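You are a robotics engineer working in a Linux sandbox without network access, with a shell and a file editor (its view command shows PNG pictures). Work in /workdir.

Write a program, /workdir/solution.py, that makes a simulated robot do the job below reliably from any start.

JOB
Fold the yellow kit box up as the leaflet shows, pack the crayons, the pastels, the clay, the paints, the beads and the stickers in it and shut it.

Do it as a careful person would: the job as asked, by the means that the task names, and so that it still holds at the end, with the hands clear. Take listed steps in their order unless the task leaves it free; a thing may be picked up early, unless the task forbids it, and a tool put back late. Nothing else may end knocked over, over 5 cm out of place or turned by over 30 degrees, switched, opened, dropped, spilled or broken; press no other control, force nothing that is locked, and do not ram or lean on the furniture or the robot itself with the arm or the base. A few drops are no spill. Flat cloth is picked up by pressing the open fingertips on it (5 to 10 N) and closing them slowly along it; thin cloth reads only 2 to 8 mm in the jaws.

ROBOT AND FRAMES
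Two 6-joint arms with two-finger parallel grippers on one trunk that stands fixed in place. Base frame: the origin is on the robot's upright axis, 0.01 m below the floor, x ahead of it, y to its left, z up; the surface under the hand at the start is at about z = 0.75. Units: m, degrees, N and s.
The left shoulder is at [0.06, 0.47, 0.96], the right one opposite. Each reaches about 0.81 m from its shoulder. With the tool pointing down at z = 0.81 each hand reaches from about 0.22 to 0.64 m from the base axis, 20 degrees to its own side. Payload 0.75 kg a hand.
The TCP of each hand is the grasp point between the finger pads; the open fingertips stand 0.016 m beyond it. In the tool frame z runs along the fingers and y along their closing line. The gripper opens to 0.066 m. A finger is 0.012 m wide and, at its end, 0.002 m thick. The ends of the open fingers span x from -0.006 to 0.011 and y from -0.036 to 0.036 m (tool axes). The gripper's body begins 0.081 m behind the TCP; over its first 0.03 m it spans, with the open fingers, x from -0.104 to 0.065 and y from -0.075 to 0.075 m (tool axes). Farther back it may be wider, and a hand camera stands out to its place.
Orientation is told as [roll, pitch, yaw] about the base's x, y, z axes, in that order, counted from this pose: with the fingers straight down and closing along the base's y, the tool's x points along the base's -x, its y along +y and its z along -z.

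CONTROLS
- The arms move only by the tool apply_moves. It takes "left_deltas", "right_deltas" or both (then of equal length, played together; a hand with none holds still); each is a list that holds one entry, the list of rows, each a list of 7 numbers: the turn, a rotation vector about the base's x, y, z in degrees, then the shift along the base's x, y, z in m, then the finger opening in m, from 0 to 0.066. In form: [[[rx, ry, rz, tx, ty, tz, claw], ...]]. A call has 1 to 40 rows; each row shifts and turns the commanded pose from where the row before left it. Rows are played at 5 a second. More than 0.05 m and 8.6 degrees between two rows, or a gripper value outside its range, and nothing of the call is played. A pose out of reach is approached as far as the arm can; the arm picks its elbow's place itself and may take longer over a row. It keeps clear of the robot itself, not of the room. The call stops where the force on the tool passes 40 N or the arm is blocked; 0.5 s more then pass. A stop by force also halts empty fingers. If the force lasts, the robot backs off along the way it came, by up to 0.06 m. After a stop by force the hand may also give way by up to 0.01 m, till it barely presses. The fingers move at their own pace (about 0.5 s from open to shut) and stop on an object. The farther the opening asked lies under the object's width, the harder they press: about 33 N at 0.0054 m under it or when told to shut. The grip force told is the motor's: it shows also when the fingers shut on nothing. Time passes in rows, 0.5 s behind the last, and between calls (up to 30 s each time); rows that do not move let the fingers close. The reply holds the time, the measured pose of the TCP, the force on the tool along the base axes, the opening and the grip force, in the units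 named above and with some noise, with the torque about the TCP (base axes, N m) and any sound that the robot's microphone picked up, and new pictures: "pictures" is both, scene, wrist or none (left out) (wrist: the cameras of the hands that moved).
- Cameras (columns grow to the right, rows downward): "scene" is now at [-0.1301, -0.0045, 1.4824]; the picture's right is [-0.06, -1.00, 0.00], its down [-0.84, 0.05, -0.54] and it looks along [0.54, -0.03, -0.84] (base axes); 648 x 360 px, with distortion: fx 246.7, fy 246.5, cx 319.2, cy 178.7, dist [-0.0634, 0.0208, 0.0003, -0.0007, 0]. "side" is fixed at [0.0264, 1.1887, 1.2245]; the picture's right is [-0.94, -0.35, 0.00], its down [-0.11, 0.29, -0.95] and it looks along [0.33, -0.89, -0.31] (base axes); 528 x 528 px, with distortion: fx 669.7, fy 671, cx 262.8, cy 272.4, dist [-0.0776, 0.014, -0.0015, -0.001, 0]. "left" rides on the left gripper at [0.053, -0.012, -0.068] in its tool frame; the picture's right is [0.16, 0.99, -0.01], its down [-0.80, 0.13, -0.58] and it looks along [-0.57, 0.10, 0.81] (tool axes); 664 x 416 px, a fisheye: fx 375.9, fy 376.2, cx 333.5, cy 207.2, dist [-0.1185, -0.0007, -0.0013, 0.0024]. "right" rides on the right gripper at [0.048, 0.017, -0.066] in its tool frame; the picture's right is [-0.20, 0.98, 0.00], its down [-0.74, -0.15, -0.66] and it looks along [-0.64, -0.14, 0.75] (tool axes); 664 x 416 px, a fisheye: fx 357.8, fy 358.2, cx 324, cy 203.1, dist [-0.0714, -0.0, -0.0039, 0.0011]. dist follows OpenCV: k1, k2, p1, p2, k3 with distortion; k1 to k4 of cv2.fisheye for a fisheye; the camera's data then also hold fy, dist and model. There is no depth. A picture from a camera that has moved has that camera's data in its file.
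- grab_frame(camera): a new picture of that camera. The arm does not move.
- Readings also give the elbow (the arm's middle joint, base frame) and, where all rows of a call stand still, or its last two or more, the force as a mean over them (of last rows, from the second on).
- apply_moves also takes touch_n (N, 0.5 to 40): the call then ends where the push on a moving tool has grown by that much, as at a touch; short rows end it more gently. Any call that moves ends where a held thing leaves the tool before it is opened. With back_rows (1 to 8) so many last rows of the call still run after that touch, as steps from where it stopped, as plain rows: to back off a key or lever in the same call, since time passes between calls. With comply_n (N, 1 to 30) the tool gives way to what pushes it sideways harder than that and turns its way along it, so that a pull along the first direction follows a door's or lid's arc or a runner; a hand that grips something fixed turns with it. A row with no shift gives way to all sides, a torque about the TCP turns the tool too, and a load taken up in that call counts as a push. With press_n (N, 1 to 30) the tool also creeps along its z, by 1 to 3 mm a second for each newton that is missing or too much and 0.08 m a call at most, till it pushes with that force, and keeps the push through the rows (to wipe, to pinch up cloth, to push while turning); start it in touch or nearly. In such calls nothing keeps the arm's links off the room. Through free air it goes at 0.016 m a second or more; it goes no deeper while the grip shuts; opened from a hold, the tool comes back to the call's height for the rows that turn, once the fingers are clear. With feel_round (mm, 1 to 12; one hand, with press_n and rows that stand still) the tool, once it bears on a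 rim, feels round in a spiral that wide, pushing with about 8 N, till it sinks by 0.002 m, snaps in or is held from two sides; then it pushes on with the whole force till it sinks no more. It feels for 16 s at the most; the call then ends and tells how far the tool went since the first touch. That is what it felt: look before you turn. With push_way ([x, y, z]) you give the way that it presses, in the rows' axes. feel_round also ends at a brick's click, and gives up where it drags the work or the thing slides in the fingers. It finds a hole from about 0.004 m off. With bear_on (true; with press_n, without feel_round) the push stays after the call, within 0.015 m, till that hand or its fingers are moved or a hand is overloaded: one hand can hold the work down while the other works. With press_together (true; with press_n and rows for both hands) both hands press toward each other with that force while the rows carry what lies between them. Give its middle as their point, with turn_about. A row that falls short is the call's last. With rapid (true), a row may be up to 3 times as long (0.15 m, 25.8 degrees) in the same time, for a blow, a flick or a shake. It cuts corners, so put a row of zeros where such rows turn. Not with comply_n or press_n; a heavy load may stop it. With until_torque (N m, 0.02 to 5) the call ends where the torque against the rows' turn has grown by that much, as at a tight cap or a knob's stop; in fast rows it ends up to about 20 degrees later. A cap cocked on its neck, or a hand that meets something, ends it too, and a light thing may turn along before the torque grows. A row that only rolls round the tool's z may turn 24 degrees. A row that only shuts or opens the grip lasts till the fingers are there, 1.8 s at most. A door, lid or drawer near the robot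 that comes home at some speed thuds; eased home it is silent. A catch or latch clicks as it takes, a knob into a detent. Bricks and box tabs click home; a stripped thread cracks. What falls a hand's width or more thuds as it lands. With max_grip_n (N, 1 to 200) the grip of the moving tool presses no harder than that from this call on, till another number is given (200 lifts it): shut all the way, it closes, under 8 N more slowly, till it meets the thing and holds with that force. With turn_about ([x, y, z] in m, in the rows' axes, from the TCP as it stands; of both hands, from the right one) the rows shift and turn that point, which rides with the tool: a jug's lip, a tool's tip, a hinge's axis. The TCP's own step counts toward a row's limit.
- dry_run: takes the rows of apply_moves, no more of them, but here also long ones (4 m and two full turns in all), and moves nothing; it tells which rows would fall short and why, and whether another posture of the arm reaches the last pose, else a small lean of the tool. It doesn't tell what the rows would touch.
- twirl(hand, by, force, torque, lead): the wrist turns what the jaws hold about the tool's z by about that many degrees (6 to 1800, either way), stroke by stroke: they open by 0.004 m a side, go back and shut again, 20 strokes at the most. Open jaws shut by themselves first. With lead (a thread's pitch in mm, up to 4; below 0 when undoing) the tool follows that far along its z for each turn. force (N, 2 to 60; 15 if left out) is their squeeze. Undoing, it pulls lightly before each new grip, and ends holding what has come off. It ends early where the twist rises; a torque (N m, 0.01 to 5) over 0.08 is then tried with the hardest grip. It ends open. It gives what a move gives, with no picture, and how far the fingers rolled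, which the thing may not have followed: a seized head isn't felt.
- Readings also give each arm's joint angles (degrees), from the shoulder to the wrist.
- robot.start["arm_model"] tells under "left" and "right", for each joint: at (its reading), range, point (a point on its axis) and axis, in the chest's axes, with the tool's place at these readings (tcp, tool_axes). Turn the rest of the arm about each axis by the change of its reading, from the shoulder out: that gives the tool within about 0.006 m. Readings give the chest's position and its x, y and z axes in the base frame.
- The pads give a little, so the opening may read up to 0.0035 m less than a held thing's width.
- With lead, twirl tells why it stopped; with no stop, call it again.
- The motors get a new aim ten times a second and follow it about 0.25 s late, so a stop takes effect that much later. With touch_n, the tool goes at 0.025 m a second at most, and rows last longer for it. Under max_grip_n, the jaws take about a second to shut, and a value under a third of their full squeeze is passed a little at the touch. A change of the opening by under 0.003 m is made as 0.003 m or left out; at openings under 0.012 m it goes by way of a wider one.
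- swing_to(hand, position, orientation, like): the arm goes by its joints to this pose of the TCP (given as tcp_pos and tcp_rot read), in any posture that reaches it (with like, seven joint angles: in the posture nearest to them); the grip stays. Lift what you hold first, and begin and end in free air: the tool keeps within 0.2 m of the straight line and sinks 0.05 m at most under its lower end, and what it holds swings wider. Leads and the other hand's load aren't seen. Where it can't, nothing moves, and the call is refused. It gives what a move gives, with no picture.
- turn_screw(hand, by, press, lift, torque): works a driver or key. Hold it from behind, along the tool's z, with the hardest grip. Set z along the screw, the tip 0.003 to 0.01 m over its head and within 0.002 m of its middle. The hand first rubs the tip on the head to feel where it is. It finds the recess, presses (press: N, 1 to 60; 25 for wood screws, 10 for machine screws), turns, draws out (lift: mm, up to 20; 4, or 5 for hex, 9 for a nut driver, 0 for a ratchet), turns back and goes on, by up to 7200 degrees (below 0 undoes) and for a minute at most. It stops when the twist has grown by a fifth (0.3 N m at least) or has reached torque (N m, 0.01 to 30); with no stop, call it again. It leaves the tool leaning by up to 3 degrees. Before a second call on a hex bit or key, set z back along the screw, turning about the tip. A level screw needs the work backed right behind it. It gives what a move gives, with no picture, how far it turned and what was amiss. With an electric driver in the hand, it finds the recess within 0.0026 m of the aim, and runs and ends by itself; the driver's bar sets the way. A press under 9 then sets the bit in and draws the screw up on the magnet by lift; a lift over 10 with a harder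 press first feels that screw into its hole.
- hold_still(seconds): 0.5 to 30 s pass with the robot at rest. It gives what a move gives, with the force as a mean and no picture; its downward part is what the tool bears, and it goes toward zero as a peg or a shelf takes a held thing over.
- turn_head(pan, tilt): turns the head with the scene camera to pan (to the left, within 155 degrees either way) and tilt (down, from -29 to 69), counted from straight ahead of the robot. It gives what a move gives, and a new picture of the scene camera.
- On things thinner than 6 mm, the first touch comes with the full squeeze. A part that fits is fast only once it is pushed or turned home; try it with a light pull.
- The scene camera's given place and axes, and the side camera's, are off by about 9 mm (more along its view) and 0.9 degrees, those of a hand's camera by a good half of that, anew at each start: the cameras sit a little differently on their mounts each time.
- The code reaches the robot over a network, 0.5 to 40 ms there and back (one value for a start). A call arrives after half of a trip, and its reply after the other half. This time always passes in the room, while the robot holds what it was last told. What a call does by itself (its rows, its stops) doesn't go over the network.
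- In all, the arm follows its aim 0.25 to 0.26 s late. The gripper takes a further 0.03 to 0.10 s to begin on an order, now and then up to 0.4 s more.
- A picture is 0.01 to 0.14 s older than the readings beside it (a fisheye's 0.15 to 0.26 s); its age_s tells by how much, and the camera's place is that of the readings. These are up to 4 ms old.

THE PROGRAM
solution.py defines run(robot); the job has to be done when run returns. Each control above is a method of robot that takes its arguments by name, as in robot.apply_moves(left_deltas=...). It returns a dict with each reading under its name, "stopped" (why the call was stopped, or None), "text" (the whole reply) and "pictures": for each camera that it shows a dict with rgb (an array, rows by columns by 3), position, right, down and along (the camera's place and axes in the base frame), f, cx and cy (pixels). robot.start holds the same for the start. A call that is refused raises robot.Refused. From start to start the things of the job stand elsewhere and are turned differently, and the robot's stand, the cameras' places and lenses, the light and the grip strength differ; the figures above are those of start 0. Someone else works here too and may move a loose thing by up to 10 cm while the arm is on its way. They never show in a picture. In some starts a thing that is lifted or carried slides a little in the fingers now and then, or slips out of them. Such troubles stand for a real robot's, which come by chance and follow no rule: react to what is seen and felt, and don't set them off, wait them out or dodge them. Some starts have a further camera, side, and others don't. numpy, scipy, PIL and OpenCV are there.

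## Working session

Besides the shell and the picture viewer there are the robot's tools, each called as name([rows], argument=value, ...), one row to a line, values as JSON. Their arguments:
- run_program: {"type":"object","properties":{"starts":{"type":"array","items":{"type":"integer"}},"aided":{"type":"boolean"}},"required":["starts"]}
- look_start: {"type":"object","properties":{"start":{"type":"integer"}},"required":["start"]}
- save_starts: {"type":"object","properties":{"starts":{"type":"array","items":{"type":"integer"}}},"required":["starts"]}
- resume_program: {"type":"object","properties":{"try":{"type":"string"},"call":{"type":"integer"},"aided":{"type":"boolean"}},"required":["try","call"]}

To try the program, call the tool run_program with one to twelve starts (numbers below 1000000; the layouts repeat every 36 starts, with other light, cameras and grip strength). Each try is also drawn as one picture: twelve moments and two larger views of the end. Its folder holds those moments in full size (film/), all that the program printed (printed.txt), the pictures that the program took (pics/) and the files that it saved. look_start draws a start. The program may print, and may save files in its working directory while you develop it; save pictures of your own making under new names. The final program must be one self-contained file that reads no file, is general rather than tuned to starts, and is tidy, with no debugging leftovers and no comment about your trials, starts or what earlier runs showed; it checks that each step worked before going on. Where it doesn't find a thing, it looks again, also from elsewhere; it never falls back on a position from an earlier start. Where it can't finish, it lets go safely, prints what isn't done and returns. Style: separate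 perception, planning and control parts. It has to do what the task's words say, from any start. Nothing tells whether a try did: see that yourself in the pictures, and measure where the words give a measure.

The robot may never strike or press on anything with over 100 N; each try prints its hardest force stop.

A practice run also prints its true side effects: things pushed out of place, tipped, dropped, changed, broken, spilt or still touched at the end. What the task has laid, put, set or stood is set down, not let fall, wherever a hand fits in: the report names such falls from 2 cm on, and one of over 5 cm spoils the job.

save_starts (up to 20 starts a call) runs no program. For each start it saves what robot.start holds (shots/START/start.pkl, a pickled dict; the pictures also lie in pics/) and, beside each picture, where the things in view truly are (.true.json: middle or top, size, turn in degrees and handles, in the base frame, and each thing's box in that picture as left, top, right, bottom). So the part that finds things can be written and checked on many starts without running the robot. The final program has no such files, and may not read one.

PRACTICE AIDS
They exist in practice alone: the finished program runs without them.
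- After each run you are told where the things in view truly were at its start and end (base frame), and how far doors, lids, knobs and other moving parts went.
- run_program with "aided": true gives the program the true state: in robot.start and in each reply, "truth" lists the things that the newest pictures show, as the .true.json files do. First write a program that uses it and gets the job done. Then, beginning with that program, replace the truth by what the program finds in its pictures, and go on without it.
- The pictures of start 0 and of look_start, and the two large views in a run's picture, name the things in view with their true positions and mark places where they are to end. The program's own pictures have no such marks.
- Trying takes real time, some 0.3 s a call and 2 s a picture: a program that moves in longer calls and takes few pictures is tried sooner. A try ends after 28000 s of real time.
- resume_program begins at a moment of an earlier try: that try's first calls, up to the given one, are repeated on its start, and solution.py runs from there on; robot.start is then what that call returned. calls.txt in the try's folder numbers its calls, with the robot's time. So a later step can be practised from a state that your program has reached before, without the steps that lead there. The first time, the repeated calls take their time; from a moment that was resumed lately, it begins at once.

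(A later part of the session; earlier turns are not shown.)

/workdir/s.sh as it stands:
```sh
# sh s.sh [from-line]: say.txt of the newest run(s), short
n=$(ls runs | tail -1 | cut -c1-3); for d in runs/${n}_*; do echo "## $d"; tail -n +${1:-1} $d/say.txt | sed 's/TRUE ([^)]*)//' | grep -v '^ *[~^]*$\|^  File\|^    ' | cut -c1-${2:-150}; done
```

```bash
cd /workdir && ls && wc -l src/*.py
```

```text
build.py
cal0.pkl
cal1.pkl
calls.py
dev.py
ed.py
f2.py
fing.py
fitkin.py
fitkin2.py
fitservo.py
flat.py
fmap.py
force.py
geo0.py
kin.pkl
last.sh
lay.py
lib.py
mock.py
mont.py
off0.pkl
off1.pkl
pics
plot.py
runs
s.sh
shots
solution.py
src
src_bak_039
src_bak_055
start0
study.py
t1.py
t10.py
t11.py
t12.py
t2.py
t3.py
t4.py
t5.py
t6.py
t7.py
t8.py
t9.py
v
   111 src/10_geometry.py
   109 src/20_arm.py
    80 src/30_box.py
   175 src/40_vision.py
   212 src/45_estimate.py
    57 src/46_locate.py
    98 src/47_things.py
   192 src/50_plan.py
   328 src/55_strokes.py
   129 src/57_steps.py
   187 src/60_control.py
    76 src/65_watch.py
   121 src/70_job.py
    38 src/base0.py
    97 src/devwrap.py
    30 src/e1.py
    25 src/e10.py
    19 src/e11.py
    10 src/e12.py
    22 src/e13.py
    15 src/e14.py
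     3 src/e15.py
    41 src/e2.py
    18 src/e3.py
    22 src/e4.py
    21 src/e5.py
    14 src/e6.py
     7 src/e7.py
    17 src/e8.py
    27 src/e9.py
    27 src/kin0.py
  2328 total
```

resume_program(try="056_start21", call=181, aided=true)

```text
start 21: the program ran to its end; ended at 501 s after 48 calls; force stops 0; side effects: none; picture: runs/057_start21/film.png
truly, at the start (base frame, m): yellow kit box middle [0.438, 0.023, 0.746], turned 147.0 degrees; crayons middle [0.661, 0.37, 0.753], turned -95.0 degrees; yellow kit box inside top [0.437, 0.022, 0.748], turned 147.0 degrees; pastels middle [0.543, 0.338, 0.755], turned 110.0 degrees; clay middle [0.432, 0.442, 0.756], turned 105.0 degrees; paints middle [0.347, -0.339, 0.754], turned -168.0 degrees; beads middle [0.415, -0.434, 0.756], turned 115.0 degrees; stickers middle [0.539, -0.346, 0.753], turned -148.0 degrees; yellow kit box lid middle [0.314, -0.169, 0.746], turned to 0.0 degrees (shut 90.0, open 0.0); yellow kit box back wall middle [0.374, -0.075, 0.746], turned to -0.0 degrees (shut 90.0, open 0.0); yellow kit box right side middle [0.336, 0.089, 0.746], turned to 0.0 degrees (shut 90.0, open 0.0); yellow kit box right front ear middle [0.4, 0.188, 0.746], turned to -0.0 degrees (shut 90.0, open 0.0); yellow kit box right lid wing middle [0.218, -0.111, 0.746], turned to 0.0 degrees (shut 90.0, open 0.0); yellow kit box left lid wing middle [0.406, -0.232, 0.746], turned to 0.0 degrees (shut 90.0, open 0.0); yellow kit box lid flap middle [0.256, -0.258, 0.746], turned to 0.0 degrees (shut 90.0, open 0.0); yellow kit box right back ear middle [0.273, -0.008, 0.746], turned to 0.0 degrees (shut 90.0, open 0.0)
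truly, at the end (base frame, m): yellow kit box middle [0.417, 0.065, 0.746], turned 166.0 degrees; crayons middle [0.661, 0.37, 0.753], turned -95.0 degrees; yellow kit box inside top [0.416, 0.063, 0.748], turned 166.0 degrees; pastels middle [0.543, 0.338, 0.755], turned 110.0 degrees; clay middle [0.432, 0.442, 0.756], turned 105.0 degrees; paints middle [0.347, -0.339, 0.754], turned -168.0 degrees; beads middle [0.415, -0.434, 0.756], turned 115.0 degrees; stickers middle [0.539, -0.346, 0.753], turned -148.0 degrees; yellow kit box wall top middle [0.439, 0.15, 0.797], turned to 80.3 degrees (shut 90.0, open 0.0); yellow kit box inner wall middle [0.438, 0.147, 0.773], turned to 98.7 degrees (shut 90.0, open 0.0); yellow kit box front wall middle [0.44, 0.154, 0.772], turned to 89.5 degrees (shut 90.0, open 0.0); yellow kit box left front ear middle [0.505, 0.133, 0.772], turned to 89.6 degrees (shut 90.0, open 0.0); yellow kit box right front ear middle [0.374, 0.167, 0.772], turned to 89.6 degrees (shut 90.0, open 0.0); yellow kit box left side middle [0.511, 0.041, 0.772], turned to 88.8 degrees (shut 90.0, open 0.0); yellow kit box right side middle [0.323, 0.089, 0.772], turned to 89.4 degrees (shut 90.0, open 0.0); yellow kit box lid middle [0.36, -0.156, 0.746], turned to -0.0 degrees (shut 90.0, open 0.0)
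truly, parts that move: yellow kit box lid turns from 90 (shut) to 0 (open) degrees: 0 at the start, 0 to 0.1 on the way, -0 at the end; yellow kit box back wall turns from 90 (shut) to 0 (open) degrees: -0 at the start, -0.1 to 0.2 on the way, 0 at the end; yellow kit box right side turns from 90 (shut) to 0 (open) degrees: 0 at the start, 0 to 148.8 on the way, 89.4 at the end; yellow kit box right front ear turns from 90 (shut) to 0 (open) degrees: -0 at the start, -36.5 to 130 on the way, 89.6 at the end; yellow kit box right lid wing turns from 90 (shut) to 0 (open) degrees: 0 at the start, 0 to 0 on the way, -0 at the end; yellow kit box left lid wing turns from 90 (shut) to 0 (open) degrees: 0 at the start, 0 to 0.1 on the way, 0.1 at the end; yellow kit box lid flap turns from 90 (shut) to 0 (open) degrees: 0 at the start, 0 to 0 on the way, 0 at the end; yellow kit box right back ear turns from 90 (shut) to 0 (open) degrees: 0 at the start, -36.4 to 0 on the way, -16.6 at the end
```

```bash
cd /workdir && ls runs | tail -5 && sh s.sh 1 170
```

```text
056_start11
056_start21
056_start3
056_start4
057_start21
## runs/057_start21
[181] plan front_loc l 0.03 [0, 1, 10] r 0.23 [0.0, 0.06, 15, -25, 180]
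[189] fold l at [ -2.3 -97.5  31.5] miss [-2.3  0.4  4. ] push [-1.9 -1.2 -6.8] F [4 3 7] w 66
[190] fold TRUE fw=88.2 iw=43.7 lfe=89.9 rbe=-16.6 rfe=89.9 rs=89.8 wt=95.6
[191] close l at [ -3.3 -77.2  19.9] miss [-3.3  4.3  5.4] push [-1.   0.2 -5.3] F [ 7 -3  7] w 28
[192] close TRUE fw=88.5 iw=53.2 lfe=89.5 rbe=-16.6 rfe=89.5 rs=90.0 wt=96.6
[193] squeeze l at [ -3.9 -80.   19.7] miss [-3.9  4.5  5.2] push [ 0.  -0.3 -4.3] F [-13   7  -2] w 20
[194] squeeze TRUE fw=88.8 iw=64.0 lfe=89.5 rbe=-16.6 rfe=89.5 rs=90.0 wt=95.7
[195] rock l at [ -3.7 -80.8  22. ] miss [-3.7  5.7  6.5] push [-2.   0.4 -6.9] F [-10   4  -1] w 19
[196] rock TRUE fw=88.8 iw=67.8 lfe=89.5 rbe=-16.6 rfe=89.5 rs=90.0 wt=93.0
[197] right l at [ -4.2 -80.8  23. ] miss [-4.2  7.2  7.5] push [-1.1 -0.  -7. ] F [10 -3  9] w 19
[198] right TRUE fw=88.8 iw=68.2 lfe=89.5 rbe=-16.6 rfe=89.5 rs=90.0 wt=92.8
[199] right l at [ -4.2 -80.7  23. ] miss [-4.2  7.3  7.5] push [-1.5  0.1 -7.3] F [11 -3  9] w 19
[200] right TRUE fw=88.8 iw=68.3 lfe=89.5 rbe=-16.6 rfe=89.5 rs=90.0 wt=92.6
[201] drag l at [ -3.  -79.6  15.7] miss [-3.   8.4  4.2] push [ -1.3  -0.2 -18.5] F [-3  3 19] w 21
[202] drag TRUE fw=88.8 iw=68.6 lfe=89.5 rbe=-16.6 rfe=89.5 rs=90.0 wt=92.4
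[203] home l at [ -3.  -79.2  14.5] miss [-3.   8.8  5. ] push [ -1.   -0.5 -22.6] F [-7  5 27] w 21
[204] home TRUE fw=88.8 iw=69.6 lfe=89.5 rbe=-16.6 rfe=89.5 rs=89.9 wt=91.8
[206] close l at [ -2.6 -78.3  18.2] miss [-2.6  3.2  3.7] push [-1.4  0.5 -4.4] F [ 8 -3  4] w 28
[207] close TRUE fw=88.5 iw=63.3 lfe=89.5 rbe=-16.6 rfe=89.5 rs=89.9 wt=90.7
[208] squeeze l at [ -2.6 -80.3  18. ] miss [-2.6  4.2  3.5] push [-1.5  0.4 -4.3] F [-11   8  -3] w 19
[209] squeeze TRUE fw=88.7 iw=73.0 lfe=89.5 rbe=-16.6 rfe=89.5 rs=89.4 wt=89.4
[210] rock l at [ -2.8 -82.8  18.7] miss [-2.8  3.7  3.2] push [-1.6  0.3 -3.6] F [-12   7   0] w 14
[211] rock TRUE fw=89.4 iw=105.3 lfe=89.6 rbe=-16.6 rfe=89.6 rs=89.4 wt=68.4
[212] right l at [ -3.3 -85.   18.2] miss [-3.3  3.   2.7] push [-1.4  0.5 -3.8] F [ 9 -2  3] w 8
[213] right TRUE fw=89.9 iw=107.3 lfe=89.6 rbe=-16.6 rfe=89.6 rs=89.4 wt=72.9
[214] right l at [ -3.2 -85.1  18.2] miss [-3.2  2.9  2.7] push [-1.7  0.6 -4.1] F [10 -6  4] w 9
[215] right TRUE fw=89.8 iw=106.9 lfe=89.6 rbe=-16.6 rfe=89.6 rs=89.4 wt=73.3
[216] ! heard: click, click
[216] drag l at [ -0.9 -85.4   7.8] miss [-0.9  2.6 -3.7] push [  0.1  -0.2 -11.3] F [-6  5 13] w 9
[217] drag TRUE fw=89.6 iw=99.9 lfe=89.6 rbe=-16.6 rfe=89.6 rs=89.4 wt=80.5
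[218] home l at [ -0.9 -85.4   7.7] miss [-0.9  2.6 -1.8] push [ -0.5   0.1 -17.2] F [-7  4 19] w 8
[219] home TRUE fw=89.6 iw=99.9 lfe=89.6 rbe=-16.6 rfe=89.6 rs=89.4 wt=80.6
[221] leave l at [ -4.6 -88.8  79.9] miss [-4.6 -0.8  0.4] push [-0.5  0.7 -1.4] F [-1  0 -5] w 40
[222] leave TRUE fw=89.5 iw=98.7 lfe=89.6 rbe=-16.6 rfe=89.6 rs=89.4 wt=80.3
[223] leave r at [ 0.  60.8 77.8] miss [ 0.   0.8 -1.4] push [0.4 0.9 1.2] F [-1 -1 -5] w 66
[224] leave TRUE fw=89.5 iw=98.7 lfe=89.6 rbe=-16.6 rfe=89.6 rs=89.4 wt=80.3
[229] agreeing [139, 83]
[229] seen err 1.3 -0.9 0.2 fw=93/90 wt=102/80 iw=85/99 rs=91/89 rfe=89/90 ls=87/89 lfe=89/90
[229] == mark f2 t 500.4
```

```bash
cd /workdir && cat src/55_strokes.py
```

```text
# ======================================================================================
# Planning: the strokes. Angles that are chosen among are in degrees.
# ======================================================================================
CREASE_TORQUE = (0, 14, 28, 70), (0.1, 1.2, 1.3, 0.75)  # degrees of bend, N m for each metre of crease
HOLD_FORCE = -19 * Z
EAR_FORCE, FLAP_FORCE = 0.7, 4.0
HOVER, LANDING = 0.075, 0.003
FLIPS = (1, -1)


def tool_axes(pointing, closing):
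    along = unit(pointing)
    across = unit(closing - along * (along @ closing))
    return np.stack([cross(across, along), across, along], 1)


def leaning(world, hand, point, lean, bearing, spin=0):
    """Tool axes in the box's frame, leaning toward the hand's shoulder or `bearing` degrees off that way."""
    home = transform(inverse(world.box), world.kinematics[hand].shoulder) - point
    toward = rotation(Z * bearing * DEG) @ unit(home * [1, 1, 0])
    axes = tool_axes(-Z * np.cos(lean * DEG) - toward * np.sin(lean * DEG), cross(toward, Z))
    return axes @ rotation(Z * spin * DEG)


def tip_lift(axes):
    """How far the middle of a leaning fingertip is above its lowest corner."""
    return 0.0049 * abs(axes[2, 0])


def waypoint(world, point, axes, width, pace=MEDIUM, force=np.zeros(3), lever=0.0, angles=None, heading=None):
    """A waypoint from a pose and a force in the box's frame; the force acts `lever` along the closing line."""
    box = world.box
    tip, force = box @ pose(point, axes), box[:3, :3] @ force
    return Waypoint(tip, width, pace, np.r_[force, cross(lever * tip[:3, 1], force)], angles, heading)


def viewing(world, hand, target, distance, lean, bearing, spin):
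    """The hand's camera looks past the fingers at a point."""
    axes = leaning(world, hand, target, lean, bearing, spin)
    eye = pose(axes=axes) @ inverse(TIP) @ world.mounts[hand]
    return {"approach": [waypoint(world, target - transform(eye, distance * unit((0, -0.15, 1))), axes, OPEN, FAST)]}


def surveying(world, hand, y, height, lean, bearing, spin):
    """The hand's camera looks down from over the box's middle line, whence all walls show against the table."""
    axes = leaning(world, hand, y * Y, lean, bearing, spin)
    eye = pose(axes=axes) @ inverse(TIP) @ world.mounts[hand]
    return eye[2, 2] < -0.95 and {"approach": [waypoint(world, (0, y, height) - eye[:3, 3], axes, 0.004, FAST)]}


def holding(world, hand, x, y, lean, bearing, spin):
    """Both fingertips press the flat card onto the table."""
    axes = leaning(world, hand, (x, y, 0), lean, bearing, spin)
    pressing = waypoint(world, (x, y, CARD + tip_lift(axes)), axes, OPEN, SLOW, HOLD_FORCE)
    return {"approach": [raised(pressing, HOVER), raised(pressing, 0.008)],
            "land": [pressing._replace(load=0.4 * pressing.load)],
            "hold": [pressing],
            "leave": [raised(pressing, 0), raised(pressing, HOVER)]}


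class Crease:
    """Places the open hand across a level crease. Points are (outward, up) from the crease."""

    def __init__(self, world, name, along, lean, flip):
        panel = PANELS[name]
        self.world, self.axis, self.outward, self.flip = world, panel.axis, cross(Z, panel.axis), flip
        self.origin = panel.pivot + along * np.abs(panel.axis)
        self.upright = tool_axes(-Z * np.cos(lean * DEG) - np.abs(panel.axis) * np.sin(lean * DEG), flip * self.outward)

    def vector(self, pair):
        return pair[0] * self.outward + pair[1] * Z

    def edge(self, name):
        """How far outward a flat panel ends."""
        outline = PANELS[name].outline - self.origin
        corners = np.c_[outline @ self.axis, outline @ self.outward]
        return max(a[1] + (b[1] - a[1]) * a[0] / (a[0] - b[0])
                   for a, b in zip(corners, np.roll(corners, -1, 0)) if a[0] * b[0] <= 0 and a[0] != b[0])

    def place(self, finger, point, tilt, width=OPEN, bearer=0, **more):
        """The tip of the outer (+1) or inner (-1) finger at a point, the hand tilted outward."""
        axes = rotation(-self.axis * tilt * DEG) @ self.upright
        middle = self.origin + self.vector(point) - finger * self.flip * axes[:, 1] * width / 2
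        return waypoint(self.world, middle + tip_lift(axes) * Z, axes, width, lever=bearer * self.flip * width / 2, **more)

    def push(self, edge, direction, tilt, force=0.0, squeeze=0.0, gap=0.0, overlap=0.011, **more):
        """The outer finger behind a panel that ends at `edge` and runs at the angle `direction`.

        `force` acts across the panel and `squeeze` along it.
        """
        face, normal = max(direction, (84.5 - tilt) * DEG), polar(direction + np.pi / 2)
        point = edge - CARD / 2 * normal - overlap * polar(face) - gap * polar(face + np.pi / 2)
        point[1] = max(point[1], -MM)
        return self.place(1, point, tilt, bearer=1, force=self.vector(force * normal - squeeze * polar(direction)), **more)

    def prying(self, length, tilt, jog, lift):
        """The outer finger slides along the table to a cut edge and jogs it up, to get farther under it each time."""
        def at(gap, height, down, push, **more):
            return self.place(1, (length + gap, height - MM), tilt, bearer=1, pace=SLOW, force=self.vector((-push, -down)), **more)

        heading = self.world.box[:3, :3] @ self.vector((-0.4, 1))
        return {"approach": [raised(at(0.007, 0, 0, 0), height) for height in (HOVER, 0.008)],
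                "land": [at(0.007, 0, 5, 0)],
                "wedge": [at(0.007, 0.001, 0, 0), at(0.0035, 0.001, 0, 0), at(0.0035, 0, 0, 0), at(0.0035, 0, 4, 0), at(0.002, 0, 4, 3)]
                + [at(0, 0, down, 6, heading=heading) for down in np.linspace(4, 1, 9)],
                "jog": [at(0, jog, -0.5, 6, heading=heading)],
                "back": [at(0, jog, 0, 1.5), at(0.007, jog, 0, 0), at(0.007, jog, 0, 0), at(0.007, 0.001, 0, 0)],
                "retreat": [at(0.009, lift, 0, 0), at(0.009, lift, 0, 0), at(0.009, 0.002, 0, 0)]}


def crease_length(name):
    return np.ptp(PANELS[name].outline @ PANELS[name].axis)


def steps(start, end, size):
    return np.linspace(start, end, max(2, int(np.ceil(abs(end - start) / size)) + 1))


def flap_folding(world, hand, name, bend, press, along, lean, flip, last_tilt, first_tilt=11):
    """Pries a flap off the table if it is flat, and folds it over to the angle `bend`."""
    crease = Crease(world, name, along, lean, flip)
    length, start = crease.edge(name), max(world.angles[name], 0)

    def at(angle, loaded=False, press=0.0, gap=0.0):
        turned = (angle - start) / DEG
        force = loaded * np.interp(turned, *CREASE_TORQUE) * crease_length(name) / length
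        squeeze = loaded * np.interp(angle / DEG, (28, 68), (6, 0))
        overlap = min(length * np.sin(start) + np.interp(turned, (30, 70), (0.0015, 0.011)), 0.011)
        return crease.push(length * polar(angle), angle, np.interp(angle / DEG, (40, 120), (first_tilt, last_tilt)),
                           force + press, squeeze, gap, overlap, pace=SLOW if turned < 40 else MEDIUM, angles={name: angle})

    if start < 15 * DEG:
        stroke = crease.prying(length, first_tilt, 3.5 * MM, 0.024)
    else:
        stroke = {"approach": [raised(at(start, gap=0.008), 0.05), at(start, gap=0.008)]}
    rest = 0.55 * bend
    stroke["lift"] = [at(start + angle * DEG, True) for angle in (0, 7, 14, 21, 28, 35)]
    stroke["fold"] = [at(angle, True) for angle in steps(start + 44 * DEG, bend, 11 * DEG)] + [at(bend, True, press)]
    stroke["unload"] = [at(angle) for angle in steps(bend, rest, 20 * DEG)] + [at(rest, gap=0.006)]
    stroke["leave"] = [raised(stroke["unload"][-1], 0.04)]
    return stroke


def shifted(start, shift):
    return start._replace(tip=pose(shift) @ start.tip)


def raised(start, height):
    return shifted(start, height * Z)._replace(pace=FAST, load=NO_LOAD)


def ear_folding(world, hand, name, bend, lean, bearing, flip):
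    """One finger sweeps an ear inward to the angle `bend`; it pushes low so as not to tip the side wall."""
    panel, width = PANELS[name], 0.04
    aim = np.sign(panel.pivot) * (0.108, EAR_CREASE + 0.046, 0)
    pointing = leaning(world, hand, panel.pivot, lean, bearing)[:, 2]
    tipping = []

    def at(angle, push=0.0, gap=0.0):
        frame, facing = (panel_frames({**world.angles, name: each})[name] for each in (angle, np.clip(angle, 0, 80 * DEG)))
        axes = tool_axes(pointing, -flip * facing[:3, 2])
        finger = aim + (FINGER_EDGES * [1, flip, 1]) @ axes.T @ frame[:3, :3]
        finger = finger[within(panel.outline, finger)]
        contact = finger[np.argmax(finger[:, 2])]
        tipping.append(np.cos(angle) * (contact[2] - finger[:4, 2].max()))
        point = transform(frame, aim - (contact[2] + gap) * Z) - flip * axes[:, 1] * width / 2
        return waypoint(world, point, axes, width, force=push * frame[:3, 2], angles={name: angle})

    start, rest = world.angles[name], 0.55 * bend
    stroke = {"approach": [raised(at(start, gap=0.016), 0.06), at(start, gap=0.012)],
              "fold": [at(angle, EAR_FORCE) for angle in steps(start, bend, 15 * DEG)],
              "unload": [at(angle) for angle in steps(bend, rest, 20 * DEG)] + [at(rest, gap=0.008)],
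              "leave": [raised(at(rest, gap=0.008), 0.06)]}
    return stroke if max(tipping) < 3 * MM else None


def dragging(world, hand, motion, name, along, lean, flip):
    """Takes a standing side wall between the fingers and slides the box by `motion`."""
    angle = world.angles[name]
    around = Crease(world, name, along, lean, flip).place(0, 0.03 * polar(angle), 90 - angle / DEG, 0.045)
    shares = (blend(world.box, motion @ world.box, share) @ inverse(world.box) for share in np.linspace(0, 1, 6))
    way = [around._replace(tip=pose(MM * Z) @ share @ around.tip, width=0) for share in shares]
    return {"approach": [raised(around, 0.05), around], "grip": way[:1], "drag": way[1:],
            "release": [way[-1]._replace(width=0.03)], "leave": [raised(way[-1]._replace(width=0.03), 0.05)]}


def front_chain(wall, curl):
    """With the front wall at one angle and the two creases above it sharing another: angles, edge, direction."""
    angles = {"front wall": wall, "wall top": curl / 2, "inner wall": curl / 2}
    edge = WALL * polar(wall) + 0.007 * polar(wall + curl / 2) + 0.0465 * polar(wall + curl)
    return angles, edge, wall + curl


def front_raising(world, hand, along, lean, flip, last_tilt, first_tilt=12):
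    """Pries up the end of the front flaps, stands the front wall up and curls the inner wall over."""
    crease = Crease(world, "front wall", along, lean, flip)

    def at(wall, curl, force=0.0, gap=0.0):
        angles, edge, direction = front_chain(wall * DEG, curl * DEG)
        squeeze = np.interp(wall + curl, (18, 50), (4.5, 0)) if force else 0
        return crease.push(edge, direction, np.interp(wall + curl, (50, 180), (first_tilt, last_tilt)), force, squeeze, gap,
                           np.interp(wall + curl, (30, 70), (0.003, 0.012)), pace=SLOW if force else MEDIUM, angles=angles)

    stroke = crease.prying(crease.edge("inner wall"), first_tilt, 0.01, 0.036)
    stroke["lift"] = [at(*state) for state in ((0, 0, 0.2), (3, 3, 0.5), (7, 7, 1.1), (12, 11, 2), (18, 13, 2.3))]
    stroke["fold"] = [at(*state) for state in ((22, 25, 2), (27, 38, 2), (35, 48, 2), (47, 52, 2), (60, 54, 2), (70, 57, 2.5),
                                               (76, 65, 3), (77, 78, 3), (78, 92, 3), (80, 106, 3), (82, 118, 3), (83, 130, 3))]
    stroke["unload"] = [at(*state) for state in ((80, 115), (72, 100), (58, 88), (42, 72))] + [at(42, 72, gap=0.008)]
    stroke["leave"] = [raised(stroke["unload"][-1], 0.03)]
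    return stroke


def front_locking(world, hand, lean, flip, tilt):
    """The inner finger rolls the inner wall down over the ears; the fingers then squeeze its tabs home."""
    crease = Crease(world, "front wall", 0, lean, flip)

    def at(wall, curl, width, force=0.0, gap=0.0):
        angles, edge, direction = front_chain(wall * DEG, curl * DEG)
        normal = polar(direction + np.pi / 2)
        point = edge - 0.014 * polar(direction) - (CARD / 2 + gap) * normal
        return crease.place(-1, point, np.interp(wall + curl, (150, 240), (tilt, 0)), width,
                            force=crease.vector(force * normal), pace=SLOW, angles=angles)

    wall, curl = world.angles["front wall"] / DEG, (world.angles["wall top"] + world.angles["inner wall"]) / DEG
    path = [(wall + share * (90 - wall), curl + share * (max(curl, 100) - curl)) for share in np.linspace(0, 1, 5)]

    def astride(outward, up, width, down=0, tilt=0):
        return crease.place(0, (outward, up), tilt, width, force=-down * Z, angles=front_chain(np.pi / 2, np.pi)[0])

    return {"approach": [raised(at(wall, curl, OPEN, gap=0.012), 0.02), at(wall, curl, OPEN, gap=0.012)],
            "fold": [at(*state, OPEN, 1.0) for state in path] + [at(90, angle, OPEN, 3) for angle in (115, 130, 145)],
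            "close": [at(90, 150, 0.036, 2), astride(-0.01, 0.013, 0.028)._replace(pace=SLOW)],
            "squeeze": [astride(-0.007, 0.013, 0)],
            "rock": [astride(-0.005, 0.014, 0, tilt=15)._replace(pace=SLOW)],
            "right": [astride(-0.0035, 0.014, 0)],
            "drag": [astride(-0.0035, 0.012, 0, 7), astride(-0.0035, 0.01, 0, 14)],
            "home": [astride(-0.0035, 0.008, 0, 18)],
            "reopen": [astride(-0.0035, 0.01, 0), astride(-0.0035, 0.01, 0.024), astride(-0.0035, 0.014, 0.024)],
            "leave": [astride(-0.0035, 0.018, 0.04), raised(astride(-0.0035, 0.018, 0.04), 0.06)]}


def wall_holding(world, hand, along, lean, flip):
    """Grips the locked front wall from aside and bears down on it; gets away from under the raised lid."""
    crease, lid_up = Crease(world, "front wall", along, lean, flip), {"back wall": np.pi / 2, "lid": 22 * DEG, "lid flap": 80 * DEG}
    around, above, away = (crease.place(0, point, tilt, 0.036, angles=lid_up)
                           for point, tilt in (((-0.0035, 0.03), 0), ((-0.0035, 0.064), 16), ((0.08, 0.08), 16)))
    gripping = around._replace(width=0)
    return {"approach": [raised(above, 0.02), around], "grip": [gripping],
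            "hold": [gripping._replace(load=np.r_[-10 * Z, 0, 0, 0])],
            "leave": [gripping, around, above, away]}


def lid_lifting(world, hand, name, along, pitch, flip):
    """Takes a wing and swings lid and back wall up together, far enough for a finger to get behind them."""
    wing, start = world.angles[name], world.angles["back wall"]
    flat = Crease(world, name, along, pitch, flip).place(0, 0.024 * polar(wing), 90 - wing / DEG, 0.036)

    def at(angle, width, force=0.0):
        frame = world.box @ panel_frames({**world.angles, "back wall": angle})["lid"]
        return Waypoint(frame @ inverse(world.box) @ flat.tip, width, MEDIUM, np.r_[force * frame[:3, 2], 0, 0, 0], {"back wall": angle})

    bend = 55 * DEG
    rest = 0.56 * bend
    return {"approach": [raised(at(start, 0.036), 0.05), at(start, 0.036)], "grip": [at(start, 0)],
            "fold": [at(angle, 0, 1.3) for angle in steps(start, bend, 10 * DEG)[1:]],
            "unload": [at(angle, 0) for angle in steps(bend, rest, 10 * DEG)],
            "leave": [at(rest, 0.036)] * 3 + [raised(at(rest, 0.036), 0.06)]}


def lid_chain(wall, turn):
    """With the back wall and the lid at these angles to the table: the creases' angles and the lid's far edge."""
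    return {"back wall": wall * DEG, "lid": (turn - wall) * DEG}, WALL * polar(wall * DEG) + LID * polar(turn * DEG)


def lid_swinging(world, hand, along, lean, flip, tilt):
    """One finger gets behind the raised lid and swings it up with the back wall. Then the other one
    comes down on the flap, so that the push goes straight down and the box needs no holding."""
    crease = Crease(world, "back wall", along, lean, flip)
    first_wall, flap = max(world.angles["back wall"] / DEG, 12), world.angles["lid flap"]
    start = first_wall + world.angles["lid"] / DEG

    def at(turn, force=0.0, gap=0.0, short=0.0, width=OPEN):
        angles, ridge = lid_chain(min(first_wall + max((turn - start) / 2, turn - start - 10), 89), turn)
        return crease.push(ridge, turn * DEG, np.interp(turn, (60, 116, 134, 155), (50, tilt, tilt - 18, 42)),
                           force, np.interp(turn, (98, 116, 125, 155), (0, 2.5, 2, 0.5)), gap,
                           np.interp(turn, (70, 100, 134, 155), (0.035, 0.02, 0.02, 0.085)) - short, width=width, angles=angles)

    outside, astride = at(start, gap=0.02, short=0.055), 0.02 * np.sin(flap) / np.sin(flap + (tilt - 64) * DEG)
    return {"approach": [raised(outside, 0.02), outside, at(start, gap=0.02)],
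            "fold": [at(turn, 1.3) for turn in steps(start, 116, 9)],
            "straddle": [at(116, 1.3, width=astride)],
            "lower": [at(turn, 1.3, width=width) for turn, width in ((125, astride), (134, astride), (145, 0.02), (155, 0.012))],
            "leave": [raised(at(155, width=0.012), 0.03)]}


def flap_tucking(world, hand, lean, flip):
    """The outer finger lowers the lid while the inner one holds the flap back till it is behind the front wall.

    The flap then springs against that wall, which keeps the box shut.
    """
    crease = Crease(world, "back wall", 0, lean, flip)

    def at(turn, flap, reach, push=0.0, press=0.6, width=None, tilt=None):
        angles, ridge = lid_chain(89, turn)
        on_lid = ridge - 0.022 * polar(turn * DEG) + CARD / 2 * polar((turn - 90) * DEG)
        span = on_lid - ridge - reach * polar((turn + flap) * DEG)
        return crease.place(1, on_lid, tilt or -np.arctan2(*span[::-1]) / DEG, width or np.linalg.norm(span), pace=SLOW,
                            force=crease.vector((push, -press)), angles={**angles, "lid flap": flap * DEG})

    first, wide = at(155, 55, 0.034), dict(width=OPEN, tilt=-22)
    return {"approach": [raised(first, 0.04), raised(first, 0.012)], "meet": [at(158, 60, 0.032)],
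            "hold": [at(158, 104, 0.028, FLAP_FORCE), at(164, 104, 0.028, FLAP_FORCE), at(170, 100, 0.022, FLAP_FORCE)],
            "unload": [at(170, 95, 0, **wide)],
            "press": [at(180, 90, 0, press=2, **wide), at(180, 90, 0, press=5, **wide)],
            "leave": [at(180, 90, 0, press=0, **wide), raised(at(180, 90, 0, **wide), 0.07)]}


def backing(world, hand, lean, spin):
    """Both fingertips stand behind the back wall and take the push on the flap."""
    axes = tool_axes(-Z * np.cos(lean * DEG) - Y * np.sin(lean * DEG), spin * X)

    def at(gap, push=0.0):
        return waypoint(world, (0, HALF_DEPTH + 0.005 + gap, 0.03), axes, OPEN, SLOW, -push * Y, angles=lid_chain(89, 158)[0])

    return {"approach": [raised(at(0.025), 0.04), at(0.022)], "meet": [at(0)], "hold": [at(0, FLAP_FORCE)] * 3,
            "unload": [at(0.004)], "leave": [at(0.02), raised(at(0.02), 0.06)]}
```

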